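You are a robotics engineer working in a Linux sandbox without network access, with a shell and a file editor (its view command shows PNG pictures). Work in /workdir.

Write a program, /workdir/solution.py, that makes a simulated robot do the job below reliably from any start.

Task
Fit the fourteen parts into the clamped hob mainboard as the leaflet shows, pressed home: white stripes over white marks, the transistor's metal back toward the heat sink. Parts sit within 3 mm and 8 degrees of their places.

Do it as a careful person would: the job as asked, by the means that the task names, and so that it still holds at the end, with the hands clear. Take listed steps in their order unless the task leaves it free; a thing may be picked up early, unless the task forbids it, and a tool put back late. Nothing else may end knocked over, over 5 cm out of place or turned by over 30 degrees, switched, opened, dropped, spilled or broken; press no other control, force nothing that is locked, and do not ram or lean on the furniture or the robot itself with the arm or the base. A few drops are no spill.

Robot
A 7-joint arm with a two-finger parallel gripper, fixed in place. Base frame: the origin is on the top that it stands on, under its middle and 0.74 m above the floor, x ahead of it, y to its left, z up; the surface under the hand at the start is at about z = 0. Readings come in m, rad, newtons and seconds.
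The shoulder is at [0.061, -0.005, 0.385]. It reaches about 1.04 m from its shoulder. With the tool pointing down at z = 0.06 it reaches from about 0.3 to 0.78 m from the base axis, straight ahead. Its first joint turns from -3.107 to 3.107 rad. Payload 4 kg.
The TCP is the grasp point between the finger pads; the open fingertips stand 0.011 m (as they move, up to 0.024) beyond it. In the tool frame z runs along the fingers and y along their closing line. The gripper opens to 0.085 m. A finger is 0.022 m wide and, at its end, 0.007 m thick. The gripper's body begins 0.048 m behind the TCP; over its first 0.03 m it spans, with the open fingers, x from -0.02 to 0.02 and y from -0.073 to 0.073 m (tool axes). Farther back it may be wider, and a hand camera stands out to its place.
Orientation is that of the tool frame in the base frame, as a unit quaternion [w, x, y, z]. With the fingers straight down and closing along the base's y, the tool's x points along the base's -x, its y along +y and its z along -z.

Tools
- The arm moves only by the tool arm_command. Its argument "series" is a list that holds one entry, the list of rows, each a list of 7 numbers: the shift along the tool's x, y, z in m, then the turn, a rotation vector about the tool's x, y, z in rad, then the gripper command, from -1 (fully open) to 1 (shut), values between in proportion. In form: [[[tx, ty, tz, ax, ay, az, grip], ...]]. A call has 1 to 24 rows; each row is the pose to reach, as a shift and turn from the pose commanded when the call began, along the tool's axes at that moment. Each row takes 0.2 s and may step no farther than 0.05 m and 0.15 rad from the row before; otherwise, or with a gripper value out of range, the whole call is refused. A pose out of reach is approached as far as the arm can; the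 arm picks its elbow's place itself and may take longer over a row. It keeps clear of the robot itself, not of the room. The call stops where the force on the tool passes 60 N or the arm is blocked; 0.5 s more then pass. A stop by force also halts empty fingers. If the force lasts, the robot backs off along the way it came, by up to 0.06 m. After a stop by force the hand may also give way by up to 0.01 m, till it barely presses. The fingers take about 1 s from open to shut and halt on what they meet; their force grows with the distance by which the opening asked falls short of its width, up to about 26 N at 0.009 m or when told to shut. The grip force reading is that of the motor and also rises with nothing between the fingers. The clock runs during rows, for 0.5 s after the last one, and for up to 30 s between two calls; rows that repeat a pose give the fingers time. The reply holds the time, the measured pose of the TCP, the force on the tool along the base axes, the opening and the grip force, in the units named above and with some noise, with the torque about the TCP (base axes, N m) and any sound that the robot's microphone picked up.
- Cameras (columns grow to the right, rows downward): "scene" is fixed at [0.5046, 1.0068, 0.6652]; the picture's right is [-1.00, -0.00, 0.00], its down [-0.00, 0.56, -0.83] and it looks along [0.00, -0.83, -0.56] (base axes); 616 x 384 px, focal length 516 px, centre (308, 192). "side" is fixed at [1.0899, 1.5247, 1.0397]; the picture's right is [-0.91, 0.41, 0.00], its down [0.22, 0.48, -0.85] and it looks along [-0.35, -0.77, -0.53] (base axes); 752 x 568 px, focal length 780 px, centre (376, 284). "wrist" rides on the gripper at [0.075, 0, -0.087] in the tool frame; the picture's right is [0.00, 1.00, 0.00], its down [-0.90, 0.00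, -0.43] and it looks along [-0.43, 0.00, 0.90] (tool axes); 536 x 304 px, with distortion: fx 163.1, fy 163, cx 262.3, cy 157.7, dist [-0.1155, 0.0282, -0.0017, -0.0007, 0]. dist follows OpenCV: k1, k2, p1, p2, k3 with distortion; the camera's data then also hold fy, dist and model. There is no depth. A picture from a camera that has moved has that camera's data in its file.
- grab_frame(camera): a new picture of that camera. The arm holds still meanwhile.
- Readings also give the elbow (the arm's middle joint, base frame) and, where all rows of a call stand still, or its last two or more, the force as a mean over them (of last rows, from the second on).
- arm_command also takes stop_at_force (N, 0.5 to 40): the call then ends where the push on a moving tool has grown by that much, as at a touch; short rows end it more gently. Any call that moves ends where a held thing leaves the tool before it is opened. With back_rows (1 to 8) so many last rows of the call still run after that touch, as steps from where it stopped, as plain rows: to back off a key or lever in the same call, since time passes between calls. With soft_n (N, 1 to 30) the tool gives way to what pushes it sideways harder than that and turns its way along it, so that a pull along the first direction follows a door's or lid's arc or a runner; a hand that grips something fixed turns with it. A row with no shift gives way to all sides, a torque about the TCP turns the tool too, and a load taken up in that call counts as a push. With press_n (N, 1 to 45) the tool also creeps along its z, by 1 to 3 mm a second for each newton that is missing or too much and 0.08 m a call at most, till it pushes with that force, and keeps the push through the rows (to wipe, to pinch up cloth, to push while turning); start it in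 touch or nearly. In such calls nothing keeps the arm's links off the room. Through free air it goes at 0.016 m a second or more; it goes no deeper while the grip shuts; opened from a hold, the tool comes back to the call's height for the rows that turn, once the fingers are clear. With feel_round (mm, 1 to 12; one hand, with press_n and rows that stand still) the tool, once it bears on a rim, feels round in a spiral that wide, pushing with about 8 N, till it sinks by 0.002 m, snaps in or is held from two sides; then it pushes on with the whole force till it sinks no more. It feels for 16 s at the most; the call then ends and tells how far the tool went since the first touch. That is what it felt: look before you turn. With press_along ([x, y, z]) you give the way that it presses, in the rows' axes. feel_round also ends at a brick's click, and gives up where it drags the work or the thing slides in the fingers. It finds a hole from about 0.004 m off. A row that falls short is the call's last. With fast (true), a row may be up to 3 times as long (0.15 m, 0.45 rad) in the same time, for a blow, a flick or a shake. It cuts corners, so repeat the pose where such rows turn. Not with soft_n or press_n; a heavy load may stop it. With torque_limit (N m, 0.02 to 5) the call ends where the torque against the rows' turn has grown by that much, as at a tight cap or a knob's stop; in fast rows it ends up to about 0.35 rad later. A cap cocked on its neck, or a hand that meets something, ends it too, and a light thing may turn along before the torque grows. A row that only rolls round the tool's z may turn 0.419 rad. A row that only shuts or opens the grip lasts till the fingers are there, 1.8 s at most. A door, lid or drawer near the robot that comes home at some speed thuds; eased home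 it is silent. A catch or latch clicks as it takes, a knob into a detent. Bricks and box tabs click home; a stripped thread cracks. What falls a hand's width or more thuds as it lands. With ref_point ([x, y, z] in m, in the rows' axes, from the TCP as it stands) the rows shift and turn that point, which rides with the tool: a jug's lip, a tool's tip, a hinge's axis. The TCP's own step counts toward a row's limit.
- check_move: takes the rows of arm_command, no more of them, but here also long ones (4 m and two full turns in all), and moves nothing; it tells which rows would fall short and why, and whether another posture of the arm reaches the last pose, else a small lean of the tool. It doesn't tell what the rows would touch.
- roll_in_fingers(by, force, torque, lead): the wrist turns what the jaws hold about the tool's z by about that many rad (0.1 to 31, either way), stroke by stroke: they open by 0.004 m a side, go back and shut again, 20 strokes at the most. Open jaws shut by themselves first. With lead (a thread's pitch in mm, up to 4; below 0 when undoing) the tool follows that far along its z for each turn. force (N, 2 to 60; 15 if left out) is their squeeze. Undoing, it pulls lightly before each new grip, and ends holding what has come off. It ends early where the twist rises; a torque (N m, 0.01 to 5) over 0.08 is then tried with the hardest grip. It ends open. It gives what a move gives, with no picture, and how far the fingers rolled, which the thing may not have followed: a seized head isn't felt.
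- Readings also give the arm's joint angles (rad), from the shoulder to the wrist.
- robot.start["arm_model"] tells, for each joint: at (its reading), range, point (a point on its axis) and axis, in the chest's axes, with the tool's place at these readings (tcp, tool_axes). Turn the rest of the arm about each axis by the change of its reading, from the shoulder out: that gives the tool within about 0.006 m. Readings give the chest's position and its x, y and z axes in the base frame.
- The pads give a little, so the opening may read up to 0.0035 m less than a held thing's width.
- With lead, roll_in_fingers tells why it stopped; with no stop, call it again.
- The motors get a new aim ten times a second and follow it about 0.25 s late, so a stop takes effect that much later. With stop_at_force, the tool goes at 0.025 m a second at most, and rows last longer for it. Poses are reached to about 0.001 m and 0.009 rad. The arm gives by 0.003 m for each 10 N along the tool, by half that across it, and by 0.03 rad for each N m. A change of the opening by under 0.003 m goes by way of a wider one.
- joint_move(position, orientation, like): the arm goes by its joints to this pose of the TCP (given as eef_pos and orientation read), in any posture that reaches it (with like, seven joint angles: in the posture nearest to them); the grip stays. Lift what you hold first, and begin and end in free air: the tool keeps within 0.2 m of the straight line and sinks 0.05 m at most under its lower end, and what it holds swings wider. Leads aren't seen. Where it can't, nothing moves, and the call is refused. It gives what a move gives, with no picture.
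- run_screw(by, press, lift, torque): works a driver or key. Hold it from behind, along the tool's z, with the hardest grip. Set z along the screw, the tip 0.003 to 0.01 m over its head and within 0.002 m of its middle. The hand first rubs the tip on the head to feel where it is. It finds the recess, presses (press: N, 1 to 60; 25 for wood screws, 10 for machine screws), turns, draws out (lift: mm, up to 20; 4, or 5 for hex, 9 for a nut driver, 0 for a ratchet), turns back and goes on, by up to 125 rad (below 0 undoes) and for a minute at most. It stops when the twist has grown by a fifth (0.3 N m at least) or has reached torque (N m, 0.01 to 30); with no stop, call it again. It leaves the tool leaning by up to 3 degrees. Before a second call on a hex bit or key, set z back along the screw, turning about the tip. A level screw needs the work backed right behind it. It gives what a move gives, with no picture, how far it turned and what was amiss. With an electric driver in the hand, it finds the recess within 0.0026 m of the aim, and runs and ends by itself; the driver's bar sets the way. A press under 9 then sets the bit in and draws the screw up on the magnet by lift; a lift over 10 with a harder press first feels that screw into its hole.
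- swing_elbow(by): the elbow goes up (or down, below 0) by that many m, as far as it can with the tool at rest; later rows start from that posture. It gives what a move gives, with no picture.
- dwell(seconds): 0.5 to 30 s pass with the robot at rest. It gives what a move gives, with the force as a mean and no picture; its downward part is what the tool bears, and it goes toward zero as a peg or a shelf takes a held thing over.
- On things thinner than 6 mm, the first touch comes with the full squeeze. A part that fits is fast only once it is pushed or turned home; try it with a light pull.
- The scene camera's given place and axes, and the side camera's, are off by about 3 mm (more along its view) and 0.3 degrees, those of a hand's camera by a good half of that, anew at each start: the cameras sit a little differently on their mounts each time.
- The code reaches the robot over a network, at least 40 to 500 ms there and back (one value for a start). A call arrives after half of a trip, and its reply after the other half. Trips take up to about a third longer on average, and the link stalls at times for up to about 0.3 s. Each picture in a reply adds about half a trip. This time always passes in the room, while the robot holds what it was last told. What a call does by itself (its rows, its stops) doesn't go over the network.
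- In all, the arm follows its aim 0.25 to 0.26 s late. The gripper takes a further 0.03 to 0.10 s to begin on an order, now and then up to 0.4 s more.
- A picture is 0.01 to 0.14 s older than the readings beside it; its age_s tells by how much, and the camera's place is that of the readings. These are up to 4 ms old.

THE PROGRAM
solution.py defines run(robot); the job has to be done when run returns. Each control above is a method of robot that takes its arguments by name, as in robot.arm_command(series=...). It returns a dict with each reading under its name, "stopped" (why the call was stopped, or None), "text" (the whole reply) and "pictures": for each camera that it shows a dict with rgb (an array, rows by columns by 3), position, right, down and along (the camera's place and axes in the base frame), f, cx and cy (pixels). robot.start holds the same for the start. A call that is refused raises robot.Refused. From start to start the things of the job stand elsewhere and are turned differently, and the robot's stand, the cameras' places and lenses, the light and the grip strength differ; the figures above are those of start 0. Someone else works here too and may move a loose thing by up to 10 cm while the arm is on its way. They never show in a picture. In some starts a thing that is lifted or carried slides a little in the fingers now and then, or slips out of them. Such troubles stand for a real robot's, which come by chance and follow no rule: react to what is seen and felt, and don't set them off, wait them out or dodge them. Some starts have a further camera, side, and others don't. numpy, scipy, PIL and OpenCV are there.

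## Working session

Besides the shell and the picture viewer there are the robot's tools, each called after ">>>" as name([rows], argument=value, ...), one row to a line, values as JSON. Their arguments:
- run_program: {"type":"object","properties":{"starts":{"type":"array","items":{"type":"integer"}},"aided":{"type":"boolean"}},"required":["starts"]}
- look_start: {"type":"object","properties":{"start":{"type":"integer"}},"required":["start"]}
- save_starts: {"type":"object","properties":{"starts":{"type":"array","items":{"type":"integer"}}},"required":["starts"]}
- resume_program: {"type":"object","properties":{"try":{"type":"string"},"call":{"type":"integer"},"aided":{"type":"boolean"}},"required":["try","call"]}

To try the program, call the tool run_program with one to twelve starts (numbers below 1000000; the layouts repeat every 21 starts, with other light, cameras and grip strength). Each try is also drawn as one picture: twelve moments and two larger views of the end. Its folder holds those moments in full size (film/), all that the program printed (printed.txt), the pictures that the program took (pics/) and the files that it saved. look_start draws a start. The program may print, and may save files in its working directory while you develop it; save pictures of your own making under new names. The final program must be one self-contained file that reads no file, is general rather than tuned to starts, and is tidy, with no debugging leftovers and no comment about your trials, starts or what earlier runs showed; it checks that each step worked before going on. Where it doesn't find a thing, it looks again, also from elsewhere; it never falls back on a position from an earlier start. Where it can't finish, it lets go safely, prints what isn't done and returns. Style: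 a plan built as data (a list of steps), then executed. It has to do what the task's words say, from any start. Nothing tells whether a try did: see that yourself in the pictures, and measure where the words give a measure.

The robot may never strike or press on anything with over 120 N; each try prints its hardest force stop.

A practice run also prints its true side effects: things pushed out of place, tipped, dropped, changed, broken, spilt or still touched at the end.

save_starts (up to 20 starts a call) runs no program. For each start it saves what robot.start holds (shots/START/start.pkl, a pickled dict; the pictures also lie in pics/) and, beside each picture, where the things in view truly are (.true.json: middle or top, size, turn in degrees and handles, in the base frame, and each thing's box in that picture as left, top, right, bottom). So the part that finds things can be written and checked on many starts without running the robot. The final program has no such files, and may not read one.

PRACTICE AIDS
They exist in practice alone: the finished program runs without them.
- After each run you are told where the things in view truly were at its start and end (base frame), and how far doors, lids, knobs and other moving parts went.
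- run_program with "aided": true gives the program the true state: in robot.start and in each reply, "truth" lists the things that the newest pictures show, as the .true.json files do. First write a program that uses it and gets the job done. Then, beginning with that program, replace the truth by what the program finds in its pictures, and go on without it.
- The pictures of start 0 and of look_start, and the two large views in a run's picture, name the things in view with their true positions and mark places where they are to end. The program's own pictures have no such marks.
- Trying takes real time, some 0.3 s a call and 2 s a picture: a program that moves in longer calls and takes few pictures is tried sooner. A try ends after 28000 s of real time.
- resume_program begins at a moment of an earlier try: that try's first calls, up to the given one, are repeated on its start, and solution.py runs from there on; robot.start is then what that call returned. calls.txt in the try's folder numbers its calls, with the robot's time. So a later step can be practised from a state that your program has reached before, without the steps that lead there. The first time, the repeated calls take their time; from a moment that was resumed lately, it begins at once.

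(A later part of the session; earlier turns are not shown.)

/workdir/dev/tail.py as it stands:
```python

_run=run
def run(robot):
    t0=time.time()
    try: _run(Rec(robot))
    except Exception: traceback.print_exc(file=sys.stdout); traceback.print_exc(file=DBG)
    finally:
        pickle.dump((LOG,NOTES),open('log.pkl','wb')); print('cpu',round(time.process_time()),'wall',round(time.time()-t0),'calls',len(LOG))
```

```bash
cd /workdir && ls && wc -l src/*.py dev/dbg.py dev/tail.py && cat build.sh && cat src/a_geom.py src/b_parts.py
```

```text
__pycache__
build.sh
debug.txt
dev
old
pics
runs
shots
solution.py
src
start0
tab.py
up.py
v
    90 src/a_geom.py
   207 src/b_parts.py
   202 src/c_arm.py
   127 src/d_world.py
   217 src/e_board.py
   213 src/f_sight.py
   213 src/g_scene.py
   116 src/g_travel.py
   220 src/h_plan.py
   463 src/i_job.py
    40 dev/dbg.py
     8 dev/tail.py
  2116 total
#!/bin/bash
cd /workdir; cat src/a_geom.py dev/dbg.py $(ls src/[b-z]_*.py) "$@" dev/tail.py > solution.py; python3 -m py_compile solution.py
import collections
import functools
import itertools
from dataclasses import dataclass, replace

import cv2
import numpy as np
from scipy.optimize import least_squares
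from scipy.spatial import ConvexHull
from scipy.spatial.transform import Rotation

MM = 0.001
DEG = np.pi / 180
X, Y, Z = np.eye(3)


# ---------------------------------------------------------------- geometry

def unit(v):
    return np.asarray(v, float) / (np.linalg.norm(v) + 1e-12)


def turn(vector):
    return cv2.Rodrigues(np.asarray(vector, float))[0]


def turn_vector(R):
    return Rotation.from_matrix(R).as_rotvec()


def wrap(angle):
    return (angle + np.pi) % (2 * np.pi) - np.pi


def frame(R=None, at=(0, 0, 0)):
    T = np.eye(4)
    T[:3, 3] = at
    if R is not None:
        T[:3, :3] = R
    return T


def inverse(T):
    return frame(T[:3, :3].T, -T[:3, :3].T @ T[:3, 3])


def apply(T, points):
    return np.asarray(points) @ T[:3, :3].T + T[:3, 3]


def shifted(T, by):
    return frame(T[:3, :3], T[:3, 3] + by)


def turned(T, vector, about):
    R = turn(vector)
    return frame(R @ T[:3, :3], about + R @ (T[:3, 3] - about))


def gap(A, B):
    """Distance and angle between two poses."""
    return np.linalg.norm(A[:3, 3] - B[:3, 3]), np.linalg.norm(turn_vector(A[:3, :3].T @ B[:3, :3]))


def between(A, B, s):
    R = A[:3, :3] @ turn(s * turn_vector(A[:3, :3].T @ B[:3, :3]))
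    return frame(R, A[:3, 3] + s * (B[:3, 3] - A[:3, 3]))


def swing(a, b):
    """The smallest rotation that takes direction a to direction b."""
    axis = np.cross(a, b)
    angle = np.arctan2(np.linalg.norm(axis), np.dot(a, b))
    return turn(angle * unit(axis if angle < 3.1415 else np.cross(a, X if abs(a[0]) < 0.9 else Y)))


def lattice(*axes):
    return np.array(list(itertools.product(*axes)), float)


def box_skin(low, high, step):
    """Points on the surface of a box."""
    points = lattice(*[np.linspace(a, b, int(np.ceil((b - a) / step)) + 1) for a, b in zip(low, high)])
    return points[(np.isclose(points, low) | np.isclose(points, high)).any(1)]


def tube_skin(radius, heights, count=14):
    angles = np.arange(count) * 2 * np.pi / count
    return np.array([[radius * np.cos(a), radius * np.sin(a), z] for z in heights for a in angles])



# ---------------------------------------------------------------- what things look like, in mm

PIN = 6 * MM
BOARD_SIZE = np.array([216, 133]) * MM
BOARD_TOP = 20 * MM
FOAM_SIZE = np.array([190, 146]) * MM
FOAM_TOP = 14 * MM
LEAFLET_FOOT = np.array([420, 193]) * MM
LEAFLET_SLANT = 27 * DEG
SHARP = ('black', 'brown', 'grey', 'white', 'yellow', 'green', 'blue', 'purple', 'mirror')


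class Solid:
    """A convex prism of one paint: an outline across one axis, and its ends along that axis."""

    def __init__(self, paint, outline, low, high, axis=2):
        self.paint, self.ends = paint, np.array([low, high]) * MM
        self.outline = np.array(outline, float) * MM
        self.axes = np.eye(3)[[i for i in range(3) if i != axis] + [axis]]
        self.edges = np.roll(self.outline, -1, 0) - self.outline
        self.out = np.array([unit(edge[::-1] * (1, -1)) for edge in self.edges])
        self.out *= np.sign(self.out[0] @ (self.outline[0] - self.outline.mean(0)))
        self.normals = np.vstack([np.c_[self.out, 0 * self.out[:, 0]], -Z, Z]) @ self.axes
        self.offsets = np.r_[(self.out * self.outline).sum(1), self.ends * (-1, 1)]
        self.corners = np.array([(*corner, end) for corner in self.outline for end in self.ends]) @ self.axes

    def patches(self, step):
        """Small pieces of the faces, and strips along their edges, as rows of middle and normal times area."""
        def spread(low, high):
            count = max(1, round(abs(high - low) / step))
            return low + (high - low) * (np.arange(count) + 0.5) / count

        def rows(flat, heights, normal, area):
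            points = np.array([(*point, height) for point in flat for height in heights])
            return np.c_[points @ self.axes, np.tile(normal @ self.axes * area / len(points), (len(points), 1))]

        cap = lattice(*map(spread, self.outline.min(0), self.outline.max(0)))
        cap = cap[(cap @ self.out.T <= self.offsets[:-2]).all(1)]
        lids, heights, tall = list(zip(self.ends[:, None], (-Z, Z))), spread(*self.ends), np.ptp(self.ends)
        faces, strips = [rows(cap, end, way, cv2.contourArea(np.float32(self.outline))) for end, way in lids], []
        for i, (corner, edge) in enumerate(zip(self.outline, self.edges)):
            length, out = np.linalg.norm(edge), np.r_[self.out[i], 0]
            line = corner + np.outer(spread(0, length), edge / length)
            faces.append(rows(line, heights, out, length * tall))
            strips += [rows(line, end, normal, length * MM) for end, way in lids for normal in (way, out)]
            if self.out[i] @ self.out[i - 1] < 0.8:
                strips += [rows([corner], heights, np.r_[self.out[k], 0], tall * MM) for k in (i, i - 1)]
        return [(self.paint, np.vstack(faces))] + [('edge', np.vstack(strips))] * (self.paint in SHARP)


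def block(paint, length, width, low, high, x=0, y=0):
    return Solid(paint, np.array([(-1, -1), (1, -1), (1, 1), (-1, 1)]) * (length / 2, width / 2) + (x, y), low, high)


def arc(radius, start=0, end=337.5, count=16):
    angles = np.linspace(start, end, count) * DEG
    return radius * np.c_[np.cos(angles), np.sin(angles)]


class Thing:
    """Solids that move together."""

    def __init__(self, solids, pose=None):
        self.solids, self.pose = solids, pose
        self.normals = np.vstack([solid.normals for solid in solids]).astype(np.float32)
        self.offsets = np.concatenate([solid.offsets for solid in solids]).astype(np.float32)
        self.starts = np.cumsum([0] + [len(solid.offsets) for solid in solids[:-1]])
        self.corners = np.vstack([solid.corners for solid in solids])
        self.centre = (self.corners.min(0) + self.corners.max(0)) / 2
        self.radius = np.linalg.norm(self.corners - self.centre, axis=1).max()

    def cast(self, eye, rays):
        """For rays from the eye, in the thing's own frame: how far along each it is met, by each solid."""
        along = self.normals @ rays.T.astype(np.float32) + np.float32(1e-12)
        reach = (self.offsets - self.normals @ eye.astype(np.float32))[:, None] / along
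        enter = np.maximum.reduceat(np.where(along < 0, reach, -np.inf), self.starts)
        leave = np.minimum.reduceat(np.where(along < 0, np.inf, reach), self.starts)
        return np.where((enter < leave) & (enter > 0), enter, np.inf)

    def boxes(self):
        bounds = [(solid.corners.min(0), solid.corners.max(0)) for solid in self.solids]
        return [(self.pose @ frame(at=(low + high) / 2), (high - low) / 2) for low, high in bounds]


class Part(Thing):
    """A part's own frame has its origin under the body's middle, z up and x along the board when it is fitted."""

    def __init__(self, name, seat, pins, solids, shape='box', turns=(0, 180), stands=False):
        self.name, self.shape, self.turns, self.stands = name, shape, turns, stands
        self.confirmed, self.handled, self.fitted, self.doubted, self.lost_at = False, False, False, False, None
        self.missed, self.failed, self.rested, self.fumbles = [], [], [], 0
        self.lead = 0.03 if turns == (0,) else 0.008
        self.seat = np.r_[np.array(seat) * MM, 0]
        body = np.vstack([solid.corners for solid in solids])
        self.size = np.r_[2 * np.abs(body[:, :2]).max(0), body[:, 2].max()]
        self.middle = Z * self.size[2] / 2
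        pins = [np.append(pin, 0)[:2] for pin in pins]
        self.pins = np.array([(*pin, 0) for pin in pins]).reshape(-1, 3) * MM
        super().__init__(solids + [block('pin', 0.6, 0.6, -PIN / MM, -0.5, *pin) for pin in pins])
        self.paints = sorted({'edge'} | {solid.paint for solid in self.solids})
        self.fine, self.coarse = self.surface(self.radius / 14), self.surface(self.radius / 6)
        areas = np.bincount(self.fine[2], np.linalg.norm(self.fine[1], axis=1), len(self.paints))
        weights = {paint: area * (1 if paint == 'black' else 3) for area, paint in zip(areas, self.paints) if paint in PAINTS}
        self.telling = [max(weights, key=weights.get)] + ['metal'] * ('mirror' in self.paints)
        self.hull = self.corners[ConvexHull(self.corners).vertices]
        self.skin = np.vstack([self.coarse[0][::4], self.hull])
        self.rests = self.balances()

    def boxes(self):
        return [(self.pose @ frame(at=self.middle), self.size / 2)]

    def lose(self, place=None):
        """Forget the pose, but keep the place where the part was last known to be."""
        if self.lost_at is None and self.pose is not None:
            self.lost_at = apply(self.pose, self.middle)
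        self.pose, self.lost_at = None, self.lost_at if place is None else place

    def balances(self):
        """The directions in the part's frame that may point up when it lies still on a level surface."""
        planes = ConvexHull(self.hull).equations
        normals, heights = planes[:, :3], -planes[:, :3] @ self.middle - planes[:, 3]
        steady = ((normals * heights[:, None]) @ normals.T - heights < 1e-5).all(1)
        ups = [Z] if self.shape == 'rod' else [Z, -Z, Y, X] if self.shape == 'can' else [Z, -Z]
        for up in -normals[steady][np.argsort(heights[steady])] if self.shape != 'rod' else ():
            if abs(up[2]) < 0.95 and all((turn(angle * DEG * Z) @ up) @ other < 0.9 for angle in self.turns for other in ups[2:]):
                ups.append(up)
        return ups

    def surface(self, step):
        """The middles, the normals times the areas, and the paints' numbers of patches that cover the part."""
        patches = [item for solid in self.solids for item in solid.patches(step)]
        paints = np.concatenate([[self.paints.index(paint)] * len(rows) for paint, rows in patches])
        points, areas = np.hsplit(np.vstack([rows for _, rows in patches]).astype(np.float32), 2)
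        outside = points + 0.02 * MM * areas / np.linalg.norm(areas, axis=1, keepdims=True)
        bare = np.maximum.reduceat(outside @ self.normals.T - self.offsets, self.starts, 1).min(1) > 0
        return points[bare], areas[bare], paints[bare]


def printed_box(paint, length, width, height):
    return [block(paint, length, width, 0, height), block('print', 0.65 * length, 4.5, height - 0.1, height + 0.05)]


def can_capacitor(paint, radius, height):
    stripe = np.vstack([arc(radius + 0.2, 134, 226, 6), arc(0.62 * radius, 226, 134, 2)])
    return [Solid(paint, arc(radius), 0, height), Solid('white', stripe, 4, height + 0.05),
            Solid('any', arc(0.6 * radius), 1, height + 0.1)]


def parts_list():
    """The parts in the leaflet's order, with their seats on the board."""
    return [
        Part('heat sink', (-56, 42), (-28, 28),
             [block('metal', 80, 28, 0, 5)] + [block(*fin, x) for x in np.linspace(-39.2, 39.2, 13)
                                               for fin in (('metal', 1.6, 27.8, 4, 31.9), ('ridge', 0.8, 28, 5, 32))], stands=True),
        Part('transistor', (-82, 23), (-5.4, 0, 5.4),
             [block('black', 16, 3.6, 0, 21, y=-0.7), block('mirror', 15.5, 1.4, 0, 20.9, y=1.8), block('ridge', 15, 0.6, 20, 21, y=1.8)], turns=(0,)),
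        Part('rectifier', (-36, 23), (-12.5, -2.5, 5, 12.5),
             [Solid('brown', [(-15, 0), (15, 0), (15, 20), (-10, 20), (-15, 15)], -2.5, 2.5, 1)], turns=(0,)),
        Part('black capacitor', (80, 42), (-15, 15), printed_box('black', 36, 17, 28)),
        Part('ring choke', (24, 42), (-8, 8),
             [block('black', 26, 14, 0, 3), Solid('copper', arc(16.5) + (0, 19.5), -4.5, 4.5, 1),
              Solid('copper', arc(13.5) + (0, 19.5), -7.9, 7.9, 1), Solid('any', arc(7) + (0, 19.5), -8, 8, 1)], 'ring'),
        Part('transformer', (78, 0), ((-6, -6), (6, -6), (-6, 6), (6, 6)),
             [block('black', 17, 17, 0, 2), block('black', 21, 7, 2, 21), block('red', 13.5, 19, 3.5, 18)], stands=True),
        Part('grey capacitor', (20, 0), (-13, 13), printed_box('grey', 32, 19, 30)),
        Part('control card', (-58, -6), (-12, 5, 12),
             [block('black', 30, 4, 0, 4), block('green', 40, 1.6, 4, 28), block('black', 18, 2, 11, 21, -5, -1.8),
              block('any', 10, 0.4, 9, 23, 11, -1)], turns=(0,)),
        Part('relay', (4, -42), (-6, 6), printed_box('white', 19, 16, 16)),
        Part('yellow capacitor', (-34, -42), (-10.5, 10.5), printed_box('yellow', 27, 13, 22)),
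        Part('fuse', (-82, -42), (), [Solid(paint, arc(3.15, 0, 330, 12) + (0, 3.15), low, high, 0) for paint, low, high in
                                      (('metal', -16, -10), ('white', -10, 10), ('metal', 10, 16))], 'rod'),
        Part('buzzer', (93, -42), (-5, 5), [Solid('black', arc(8), 0, 14), Solid('brass', arc(1.9), 1, 14.05)], 'can'),
        Part('purple can', (64, -42), (-2.5, 2.5), can_capacitor('purple', 6, 21), 'can', turns=(0,)),
        Part('blue can', (36, -42), (-3.75, 3.75), can_capacitor('blue', 7.5, 25), 'can', turns=(0,)),
    ]


def board_solids():
    return [block('slate', 253, 147, -20, -1.5), block('orange', 216, 133, -2, 0),
            *[block('any', 14, 14, -2, 3, x) for x in (-112, 112)], *[block('any', 7, 10, 0, 11, x, -42) for x in (-94, -70)],
            block('white', 9, 18, -1, 0.05, 29, -42), block('white', 8, 16, -1, 0.05, 58, -42)]


def foam_solids():
    length, width = FOAM_SIZE / MM
    return [block('pink', length, width, -2, 0), block('shade', length + 1, width + 1, -FOAM_TOP / MM, -1)]


def leaflet_solids():
    """A block whose front is the leaflet's slanting face."""
    return [block('any', LEAFLET_FOOT[0] / MM + 4, 174, 0, 302, y=84)]


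def stand_solids():
    return [block('any', 220, 360, -5, 105, 20, 45), block('any', 120, 120, 0, 500, 60), block('any', 220, 220, 0, 60)]


def hand_solids(width):
    """Generous bounds of what the hand hides from its camera."""
    tip, inner = fingertip(width) / MM, width / 2 / MM
    fingers = [block('any', length, thick + 1, tip - 40, tip - short, y=side * (inner + back + thick / 2))
               for side in (-1, 1) for length, thick, back, short in ((23, 7, 0, -0.5), (16, 7, 7, 6))]
    return fingers + [Solid('any', [(-inner - 17, tip - 33), (inner + 17, tip - 33), (85, -66), (85, -80), (-85, -80), (-85, -66)],
                            -20, 20, 0)]
```

```bash
cd /workdir && cat src/i_job.py
```

```text
# ---------------------------------------------------------------- the job

CLOSE = (0.065, 0.08, 0.1, 0.125, 0.16, 0.2, 0.26)
ATTEMPTS = 14
SURVEYS = 7
LIGHT_PUSH = 2.5


class Trouble(Exception):
    pass


class Job:
    def __init__(self, robot):
        self.robot, self.arm, self.scene = robot, Arm(robot), Scene()
        self.gains, self.mount, self.overview, self.surveys, self.searches = np.ones(3), np.zeros(6), [], 0, 0
        self.camera = inverse(self.arm.pose) @ Picture(robot.start['pictures']['wrist'], self.gains).pose

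    # ---- looking

    def picture(self, balance=False):
        data = self.robot.grab_frame(camera='wrist')['pictures']['wrist']
        self.gains = white_balance(data['rgb']) if balance else self.gains
        return tag(Picture(data, self.gains, Thing(hand_solids(self.arm.width), self.arm.pose)).mounted(self.mount), self)

    def look(self, target, direction, radius, distances, cover=0.0, balance=False):
        """A picture of this place in a list, or none; all that is lower than the cover counts as in the way."""
        obstacles = self.scene.obstacles()
        obstacles.table += cover
        goal = viewpoint(self.arm, self.camera, target, unit(direction), radius, distances, obstacles)
        if goal is None:
            debug('NO VIEW', target, direction)
            return []
        if not travel(self.arm, goal, obstacles, LOOK_OPENING):
            debug('NO TRAVEL', target, direction, self.arm.stopped)
            self.arm.rise(0.03)
            return []
        return [self.picture(balance)]

    def find_board(self):
        scene, arm = self.scene, self.arm
        data = self.robot.start['pictures']['scene']
        guesses = [pose[:3, 3] for vote, pose in boards_in(Picture(data, white_balance(data['rgb'])), (0.1, 0), 1.6) if vote > 0.55]
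        guesses += [arm.kinematics.pose([azimuth, 0.38, 0, 0, 0, 0])[:3, 3] for azimuth in (0, -0.8, -1.6, 0.8, 1.6)]
        arm.rise(max(0, 0.34 - arm.aim[2, 3]))
        for place in guesses:
            for picture in self.look(place, Z, 0.13, (0.45,), 0.28, balance=True):
                vote, pose = boards_in(picture, place, 0.8)[0]
                debug('board', round(vote, 2), pose[:3, 3])
                if vote > 0.6:
                    scene.board.pose = pose
                    scene.tall.append(Thing([block('any', 3000, 100, 0, 900, y=300)], scene.floor()))
                    return
        raise Trouble('the board is not to be seen')

    def map_table(self):
        """From high up, find the leaflet, the wall and the foam blocks."""
        self.overview = []
        for places in (((-0.42, 0.05), (0, 0), (0.42, 0.05)), ((0.38, 0.25), (0.3, -0.15), (-0.3, -0.15), (-0.38, 0.25))):
            for u, v in places:
                self.overview += self.look(apply(self.scene.floor(), (u, v, 0)), Z, 0.13, (0.42, 0.48), 0.28)
            if self.scene.map_out(self.overview):
                return
        if len(self.scene.tall) < 3:
            raise Trouble('the table is not to be seen')

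    def measure_board(self):
        """Find the board's exact place and the camera's mounting error from the holes."""
        scene, holes = self.scene, np.vstack([part.pins + part.seat for part in self.scene.parts])
        for swerve in (0, 1.0, 2.0):
            pictures = self.look(scene.board.pose[:3, 3], Z, 0.09, (0.22, 0.26, 0.3), 0.05)
            for vote, pose in boards_in(pictures[0], scene.board.pose[:3, 3], 0.4)[:1] if pictures else ():
                scene.board.pose = pose if vote > 0.6 else scene.board.pose
            for u, way in ((-0.05, -0.35 * Y), (0.05, 0.4 * X), (0.03, -0.4 * Y), (-0.03, -0.4 * X)):
                direction = scene.board.pose[:3, :3] @ (Z + turn(swerve * Z) @ way)
                pictures += self.look(apply(scene.board.pose, (u, 0, 0)), direction, 0.065, (0.14, 0.17, 0.21), 0.05)
            if len(pictures) > 2:
                board, mount, share = calibrate(pictures, scene.board.pose, holes)
                debug('CAL', board[:3, 3], mount * 1000, share)
                if share > 0.45:
                    scene.board.pose, self.mount = board, mount
                    return
        raise Trouble("the board's holes are not to be seen")

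    def survey(self):
        """Look the table over and find all loose parts anew."""
        scene, pictures = self.scene, []
        if self.surveys == SURVEYS:
            return
        if self.surveys:
            self.map_table()
        du, dv, lower = ((0, 0, 0), (0.05, 0.04, 0.04), (-0.05, -0.04, 0.04))[self.surveys % 3]
        self.surveys += 1
        for u, v in ((-0.14, -0.16), (-0.4, -0.16), (-0.4, 0.16), (-0.14, 0.08), (0.14, 0.08), (0.4, 0.16), (0.42, -0.08), (0.14, -0.12)):
            place = apply(scene.floor(), (u + du, v + dv, 0.01))
            pictures += self.look(place, Z, 0.07, np.array([0.21, 0.26, 0.33]) - lower, UNSEEN_HEIGHT * (self.surveys == 1))
        for foam in scene.foams:
            front = turn(0.5 * np.sign(du) * Z) @ -scene.board.pose[:3, 1]
            pictures += self.look(foam.pose[:3, 3], Z + 0.9 * front, 0.07, (0.16, 0.2, 0.25), 0.05)
        scene.map_out([picture.mounted(self.mount) for picture in self.overview] + pictures)
        for part in scene.loose():
            part.lose()
        scene.spot(pictures, scene.loose())
        scene.find_clutter(pictures)
        if self.surveys == 1:
            scene.foreign = scene.clutter
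        note('survey', self, None, self.overview + pictures)
        debug('   errors', [(part.name, truth_text(scene, part, part.pose)[:28]) for part in scene.parts if part.pose is not None and truth_off(scene, part) > 0.008])
        debug('SURVEY', self.arm.reply['time'], len(pictures), [part.name for part in scene.parts if part.pose is None], len(scene.clutter))

    def search(self, part):
        """Look for a lost part round where it was last, each time from other sides, or else all over the table."""
        if part.lost_at is None:
            self.survey()
        else:
            place, pictures = np.r_[part.lost_at[:2], BOARD_TOP], []
            self.searches += 1
            for lean in (Z, *tube_skin(0.5, [1], 3) @ turn(self.searches * Z)):
                pictures += self.look(place, lean, 0.09, (0.18, 0.22, 0.27), 0.05)
            self.scene.spot(pictures, [part], 0.22, place, (0.4, 0.4), (5, 14, 23, 32) if part.handled else (5,))
            note('search', self, part, pictures)
        if part.pose is None:
            raise Trouble('it is not to be seen')

    def inspect(self, part):
        """Find the part's exact pose from close by, and correct those of its neighbours."""
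        scene, pictures, guess = self.scene, [], None
        if part.pose is None:
            self.search(part)
        side = unit(part.pose[:3, 1 if part.shape != 'rod' and abs(part.pose[2, 2]) > 0.7 else 2] * (1, 1, 0))
        side = np.cross(Z, part.pose[:3, 0]) if part.shape == 'rod' else side
        for directions in ((Z, side, -side), (np.cross(Z, side), np.cross(side, Z))):
            for direction in directions:
                pictures += self.look(apply(part.pose, part.middle), direction + 0.8 * Z, part.radius, CLOSE)
            for _ in range(2):
                place = apply(part.pose, part.middle)
                guess = scene.judge(part, place, pictures, 5)
                if guess is None or guess.fit < 0.12:
                    break
                part.pose = guess.pose
                if np.linalg.norm(apply(part.pose, part.middle) - place) < 8 * MM:
                    break
            debug('inspect', part.name, len(pictures), guess and (round(guess.fit, 2), round(guess.match, 2), round(guess.lead, 3), guess.leaning, pose_text(scene, part, guess.pose), truth_text(scene, part, guess.pose)))
            note('inspect', self, part, pictures)
            if guess is None or guess.fit < 0.12 or guess.match > 0.4 and guess.lead > part.lead and len(pictures) > 2:
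                break
        place = apply(part.pose, part.middle)
        if guess is None or guess.fit < 0.2 or guess.match < 0.22 or guess.match < 0.45 and scene.mistaken(part, guess, pictures):
            part.lose(place if part.lost_at is None else None)
            part.missed.append(place)
            raise Trouble('it is not where it seemed to be')
        scene.confirm(part)
        doubtful = [other for other in scene.loose() if other is not part and (other.pose is None or gap(other.pose, part.pose)[0] < 0.13)]
        for other in scene.loose_near(part.pose, part, 0.06):
            better = scene.judge(other, apply(other.pose, other.middle), pictures, 3)
            if better and better.fit > 0.3:
                other.pose, doubtful = better.pose, [rest for rest in doubtful if rest is not other]
        before = [other.pose for other in doubtful]
        scene.spot(pictures, doubtful, 0.33, place, (0.14, 0.14))
        [debug('RELOCATED', other.name, pose_text(scene, other, other.pose), truth_text(scene, other, other.pose)) for other, pose in zip(doubtful, before) if other.pose is not pose]
        return guess

    # ---- handling

    def approach(self, goal, obstacles, opening=None, load=()):
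        """Bring the tool to rest straight above the goal, clear of everything."""
        arm = self.arm
        points = np.vstack([HAND, finger_points(arm.width if opening is None else opening), np.reshape(load, (-1, 3))])
        hover = obstacles.above(goal, points, 10 * MM)
        if not travel(arm, hover, obstacles, opening, load, [goal]):
            raise Trouble(arm.stopped or 'the arm finds no way there')
        return hover[2, 3] - goal[2, 3]

    def descend(self, goal, point, heights, force=3):
        """Bring this point of the tool down to these heights over its goal in turn; tells whether nothing was met."""
        for height in heights:
            ok = self.arm.steer(shifted(goal, Z * height * MM), point, step=4 * MM, stop_at_force=force)
            debug('  descend', height, (-self.arm.miss(goal, point) * 1000).round(1), round(gap(goal, self.arm.pose)[1], 3), ok)
            if not ok:
                return False
        return True

    def pick(self, part, move):
        """Take the part up; gives its pose in the tool's frame."""
        arm, grip, goal = self.arm, move.grip, move.source @ move.grip.hand
        opening, tips = min(grip.width + 2 * move.play, STROKE), Z * fingertip(grip.width)
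        rise = self.approach(goal, self.scene.obstacles(), opening)
        match = self.scene.match(part, part.pose, [self.picture()])
        debug('hover', match, arm.width, opening)
        part.doubted = match is not None and match < 0.05 and not part.doubted
        if part.doubted:
            raise Trouble('it has been moved')
        part.fumbles += 1
        self.descend(goal, tips, (rise / MM - 5, 3, 0))
        if arm.pose[2, 3] > goal[2, 3] + 3 * MM:
            debug('early', (arm.pose[:3, 3] - goal[:3, 3]) * 1000, arm.force)
            arm.rise(rise)
            raise Trouble('the fingers met something')
        if not arm.stopped and np.linalg.norm(arm.miss(goal, tips)) > 0.6 * MM:
            self.descend(goal, tips, [0])
        arm.open_to(0, wait=1)
        arm.snapped, part.handled = False, True
        off = inverse(goal) @ arm.pose
        debug('shut', arm.width, grip.width, off[:3, 3] * 1000, arm.force)
        if not -3.5 * MM - PIN * abs(grip.hand[2, 1]) < arm.width - grip.width < 3 * MM:
            arm.open_to(max(opening, arm.width + 4 * MM))
            arm.rise(rise)
            raise Trouble('the fingers did not shut on it as they should')
        arm.rise(rise)
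        part.fumbles *= arm.width < 1.5 * MM
        return inverse(grip.hand @ frame(turn(turn_vector(off[:3, :3]) * Y), off[:3, 3] * (1, 0, 1)))

    def carry(self, part, held, pose):
        """Bring the held part to rest above this pose; gives the tool's pose for it, and the height above that."""
        self.check_hold(part)
        goal = pose @ inverse(held)
        try:
            return goal, self.approach(goal, self.scene.obstacles([part]), load=apply(held, part.skin))
        finally:
            self.check_hold(part)

    def check_hold(self, part):
        if self.arm.width < 1.5 * MM or 'left the tool' in str(self.arm.stopped):
            part.lose(self.arm.pose[:3, 3])
            self.arm.open_to(LOOK_OPENING)
            self.arm.rise(0.02)
            raise Trouble('it slipped out of the fingers')

    def let_go(self, play, rise):
        arm = self.arm
        arm.ease_off(LIGHT_PUSH if arm.snapped else 0.5)
        arm.open_to(min(arm.width + 2 * play + MM, STROKE))
        arm.rise(rise)

    def set_down(self, part, held, move):
        goal, rise = self.carry(part, held, move.goal)
        if self.descend(goal, apply(held, part.middle), [2], 2):
            self.arm.move(shifted(self.arm.aim, -12 * MM * Z), step=MM, rest=0, stop_at_force=2)
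        debug('down', (self.arm.pose[:3, 3] - goal[:3, 3]) * 1000, self.arm.force, self.arm.stopped)
        part.pose = self.arm.pose @ held
        self.let_go(PLAY, rise)

    def slide(self, way, reach):
        """Slide the pins lightly over the board for this far; tells 'sank' or 'held' if that befalls them first."""
        arm = self.arm
        start, level = arm.pose[:3, 3] @ way, arm.pose[2, 3]
        for _ in range(4 + int(reach / MM)):
            arm.press(LIGHT_PUSH, 4, 1.1 * MM * way)
            level = max(level, arm.pose[2, 3])
            debug('  slide', (-arm.miss(*self.dbg[:2]) * 1000 @ self.dbg[2]).round(1), (arm.force @ self.dbg[2]).round(1), arm.reply['wrist_torque'][2])
            if arm.snapped or level - arm.pose[2, 3] > 0.9 * MM:
                return 'sank'
            if arm.pose[:3, 3] @ way - start > reach:
                break
            if -arm.force @ way > 1.6 + 0.45 * arm.force[2]:
                return 'held'
        return None

    def caught(self, across, rim):
        """Press on the pins; tells whether they snap home, or stand under this height and are held from both sides."""
        arm = self.arm
        for _ in range(3):
            arm.ease_off(LIGHT_PUSH)
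            if arm.snapped or arm.press(9):
                return True
            debug('pressed', (-arm.miss(*self.dbg[:2]) * 1000 @ self.dbg[2]).round(1), (arm.force @ self.dbg[2]).round(1), arm.reply['wrist_torque'][2], arm.snapped)
            low = arm.pose[2, 3] < rim
            arm.ease_off(LIGHT_PUSH)
            felt = self.slide(across, 1.8 * MM)
            if felt == 'held':
                felt = self.slide(-across, 1.9 * MM)
            if felt != 'sank':
                return felt == 'held' and low
        return False

    def feel_holes(self, home, pins, firm):
        """Set the pins down where their holes should be, and feel round for them; tells whether they are in."""
        arm, across = self.arm, unit(home[:3, 1] * (1, 1, 0))
        ahead = np.cross(Z, across)
        self.dbg = home, pins, np.c_[across, ahead, Z]
        if self.descend(home, pins, (max(-arm.miss(home, pins)[2] / MM, 13), 9)):
            arm.move(shifted(arm.aim, -10 * MM * Z), step=0.7 * MM, rest=0, stop_at_force=2.5)
        debug('touch', (-arm.miss(*self.dbg[:2]) * 1000 @ self.dbg[2]).round(1), bool(arm.stopped))
        rim = arm.pose[2, 3] + max(arm.miss(home, pins)[2] + 7.3 * MM, -MM)
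        if firm and (arm.press(9) or arm.press(12, 3, feel_round=4)):
            debug('firm', (-arm.miss(*self.dbg[:2]) * 1000 @ self.dbg[2]).round(1), arm.reply['text'].split('time:')[0][:150])
            return True
        if self.caught(across, rim):
            return True
        for place in (0 * ahead, 4 * MM * ahead, -4 * MM * ahead):
            way = (arm.miss(home, pins) + place) * (1, 1, 0)
            if self.slide(unit(way), np.linalg.norm(way) - 0.5 * MM) and self.caught(across, rim):
                return True
        return False

    def push_home(self, part, seat):
        """Press the part that stands in its holes or on its clips home with the shut fingertips."""
        arm = self.arm
        home, tip = Planner(self.scene, arm.kinematics, part).pressing(seat, arm.aim)
        rise = self.approach(home, self.scene.obstacles(), 0)
        if self.descend(home, tip, (rise / MM, -arm.miss(home, tip)[2] / MM - 6)):
            arm.move(shifted(arm.aim, Z * arm.miss(home, tip)[2]), step=MM, rest=0, stop_at_force=2.5)
        debug('top touch', (-arm.miss(home, tip) * 1000).round(1), bool(arm.stopped), round(np.arccos(-home[2, 2]) / DEG))
        for force, options in ((10, {}), (14, {'feel_round': 1.5}), (22, {}), (30, {})) if arm.stopped else ():
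            if not arm.snapped and arm.miss(home, tip)[2] < MM:
                arm.press(force, **options)
                debug('top press', force, (-arm.miss(home, tip) * 1000).round(1), arm.force, arm.snapped)
        arm.rise(rise + max(arm.force[2], 0) / STIFFNESS)

    def finish(self, part, seat):
        """Press the released part home unless it has snapped in already."""
        if not self.arm.snapped:
            self.push_home(part, seat)
        if not self.arm.snapped:
            raise Trouble('it did not snap home')
        part.pose, part.fitted = seat, True

    def plug_in(self, part, held, move):
        """Feel the pins into their holes and press the part home."""
        arm, seat, pins = self.arm, move.goal, apply(held, -PIN * Z)
        home, rise = self.carry(part, held, seat)
        inhand(self, part, held)
        if not self.feel_holes(home, pins, move.grip.hold > 2.2):
            arm.ease_off()
            arm.rise(rise)
            inhand(self, part, held)
            raise Trouble('the pins do not find their holes')
        part.pose = shifted(seat, Z * PIN * (not arm.snapped))
        self.let_go(TIGHT_PLAY, rise)
        self.finish(part, seat)

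    def clip_in(self, part, held, move):
        """Lay the fuse on its clips and press it in."""
        arm, over = self.arm, move.goal
        goal, rise = self.carry(part, held, over)
        if self.descend(goal, apply(held, part.middle), (7, 4, 3)):
            arm.move(shifted(arm.aim, -8 * MM * Z), step=MM, rest=0, stop_at_force=2)
        debug('on clips', (arm.pose[:3, 3] - goal[:3, 3]) * 1000, arm.force)
        part.pose = shifted(over, -2 * MM * Z)
        self.let_go(TIGHT_PLAY, rise)
        self.finish(part, shifted(self.scene.seats(part)[0], 2 * MM * Z))

    def transfer(self, part, move, finish):
        """Pick the part up and finish with it; if that fails, it goes back to where it was."""
        origin = part.pose
        debug('move', part.name, finish.__name__, round(move.score, 1), round(move.grip.hold, 1), move.grip.width, move.play, (move.grip.hand[:3, :3]).round(1)[:, 1:].T.tolist(), pose_text(self.scene, part, move.goal))
        part.failed.append(move.grip.hand[:3, :3])
        held = self.pick(part, move)
        try:
            finish(part, held, move)
        except Trouble:
            if self.arm.grip == 1 and self.arm.width > 1.5 * MM:
                self.set_down(part, held, replace(move, goal=origin))
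            raise
        part.failed.pop()

    def work_loose(self, part, inward):
        """A part that sticks in a foam block's edge would lift the block; tip it slowly over onto the block instead."""
        arm = self.arm
        side = max((X, -X, Y, -Y), key=lambda side: part.pose[:3, :3] @ side @ inward)
        inward, width = unit(part.pose[:3, :3] @ side * (1, 1, 0)), abs(np.cross(Z, side) @ part.size)
        pivot = np.r_[apply(part.pose, part.middle)[:2], FOAM_TOP + MM] + inward * abs(side @ part.size) / 2
        axis, corner = np.cross(Z, inward), np.array([-PAD / 2, 0, fingertip(width)])
        R = turn(13 * DEG * axis) @ np.stack([-inward, axis, -Z], 1)
        for deeper in (1, 4, 8, 10):
            goal = frame(R, pivot + 3 * MM * Z + deeper * MM * inward - R @ corner)
            rise = self.approach(goal, self.scene.obstacles(), width + 2 * PLAY + MM)
            if self.descend(goal, corner, (rise / MM, 4, 0)):
                arm.open_to(0, wait=1)
                for _ in range(4 * (abs(arm.width - width) < 3 * MM)):
                    poses = [turned(arm.aim, angle * DEG * axis, pivot) for angle in np.linspace(0, 8, 22)]
                    arm.follow(poses, press_n=5, press_along=(-arm.aim[2, :3]).tolist())
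                    debug('tipping', TRUTH.get(TN[part.name]), arm.reply['wrist_torque'])
            self.let_go(PLAY, 0.03)
        part.pose = turned(part.pose, 90 * DEG * axis, pivot)

    def nudge(self, part):
        """Push a part that is hemmed in gently toward more room."""
        arm, push = self.arm, Planner(self.scene, self.arm.kinematics, part).pushing()
        if push is None:
            raise Trouble('the fingers find no hold on it')
        start, shift = push
        debug('nudge', part.name, pose_text(self.scene, part, part.pose), shift @ self.scene.board.pose[:3, :3] * 1000, start[2, 3] - fingertip(0))
        part.failed.append(part.pose[:3, :3].T @ start[:3, :3])
        part.fumbles, rise = 0, self.approach(start, self.scene.obstacles(), 0)
        self.descend(start, Z * fingertip(0), (rise / MM, 3, 0))
        origin = arm.pose[:3, 3]
        arm.move(shifted(arm.aim, shift), step=4 * MM, stop_at_force=6)
        part.pose = shifted(part.pose, 0.85 * (arm.pose[:3, 3] - origin) * (1, 1, 0))
        debug('nudged', (arm.pose[:3, 3] - origin) * 1000, arm.force)
        arm.move(shifted(arm.aim, -3 * MM * unit(shift)), rest=0)
        arm.rise(rise + 0.01)

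    def set_aside(self, part, on_side=False):
        move = Planner(self.scene, self.arm.kinematics, part).staging(on_side)
        if move:
            self.transfer(part, move, self.set_down)
            part.failed = []
            part.rested.append(move.goal[2, :3])
        return move is not None

    def advance(self, part):
        """Bring the part one move nearer to being fitted."""
        scene, seat = self.scene, self.scene.seats(part)[0]
        for other in scene.loose_near(seat, part, 14 * MM)[:1]:
            self.inspect(other)
            if other in scene.loose_near(seat, part, 14 * MM) and self.set_aside(other):
                return
        guess = self.inspect(part)
        if (inward := scene.edge_holding(part)) is not None:
            return self.work_loose(part, inward)
        if part.fumbles > 1 and not scene.in_foam(part):
            return self.nudge(part)
        blind = part.shape == 'can' and part.pose[2, 2] > 0.9 and guess.lead < 0.02
        askew = guess.leaning and (abs(part.pose[2, 0]) > 0.1 or part.shape == 'can')
        planner = Planner(scene, self.arm.kinematics, part)
        moves = [] if askew or blind else planner.fittings(part.pose, planner.obstacles)
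        if (not moves or moves[0].score < 6) and self.set_aside(part, blind):
            return
        if moves:
            return self.transfer(part, moves[0], self.clip_in if part.shape == 'rod' else self.plug_in)
        for other in scene.loose_near(part.pose, part, 0.05) + scene.loose_near(seat, part, 0.05):
            self.inspect(other)
            if self.set_aside(other):
                return
        self.nudge(part)

    def fit(self, name):
        part = next(part for part in self.scene.parts if part.name == name)
        troubles = 0
        for _ in range(ATTEMPTS):
            debug('=====', name, self.arm.reply['time'])
            try:
                self.advance(part)
            except Trouble as trouble:
                print(f'{name}: {trouble}; trying again')
                debug('TROUBLE', trouble)
                troubles += 1
                if troubles % 4 == 0:
                    self.survey()
            if part.fitted:
                return
        raise Trouble(f'the {name} is not fitted')

    def withdraw(self):
        self.arm.rise(max(0, 0.16 - self.arm.aim[2, 3]))


def run(robot):
    job = Job(robot)
    plan = [(job.find_board,), (job.map_table,), (job.measure_board,), (job.survey,),
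            *[(job.fit, part.name) for part in job.scene.parts]]
    for action, *arguments in plan:
        try:
            action(*arguments)
        except Trouble as trouble:
            print(f'Not done: {trouble}')
            if action != job.fit:
                break
    job.withdraw()
    print('Not fitted:', [part.name for part in job.scene.parts if not part.fitted])
```

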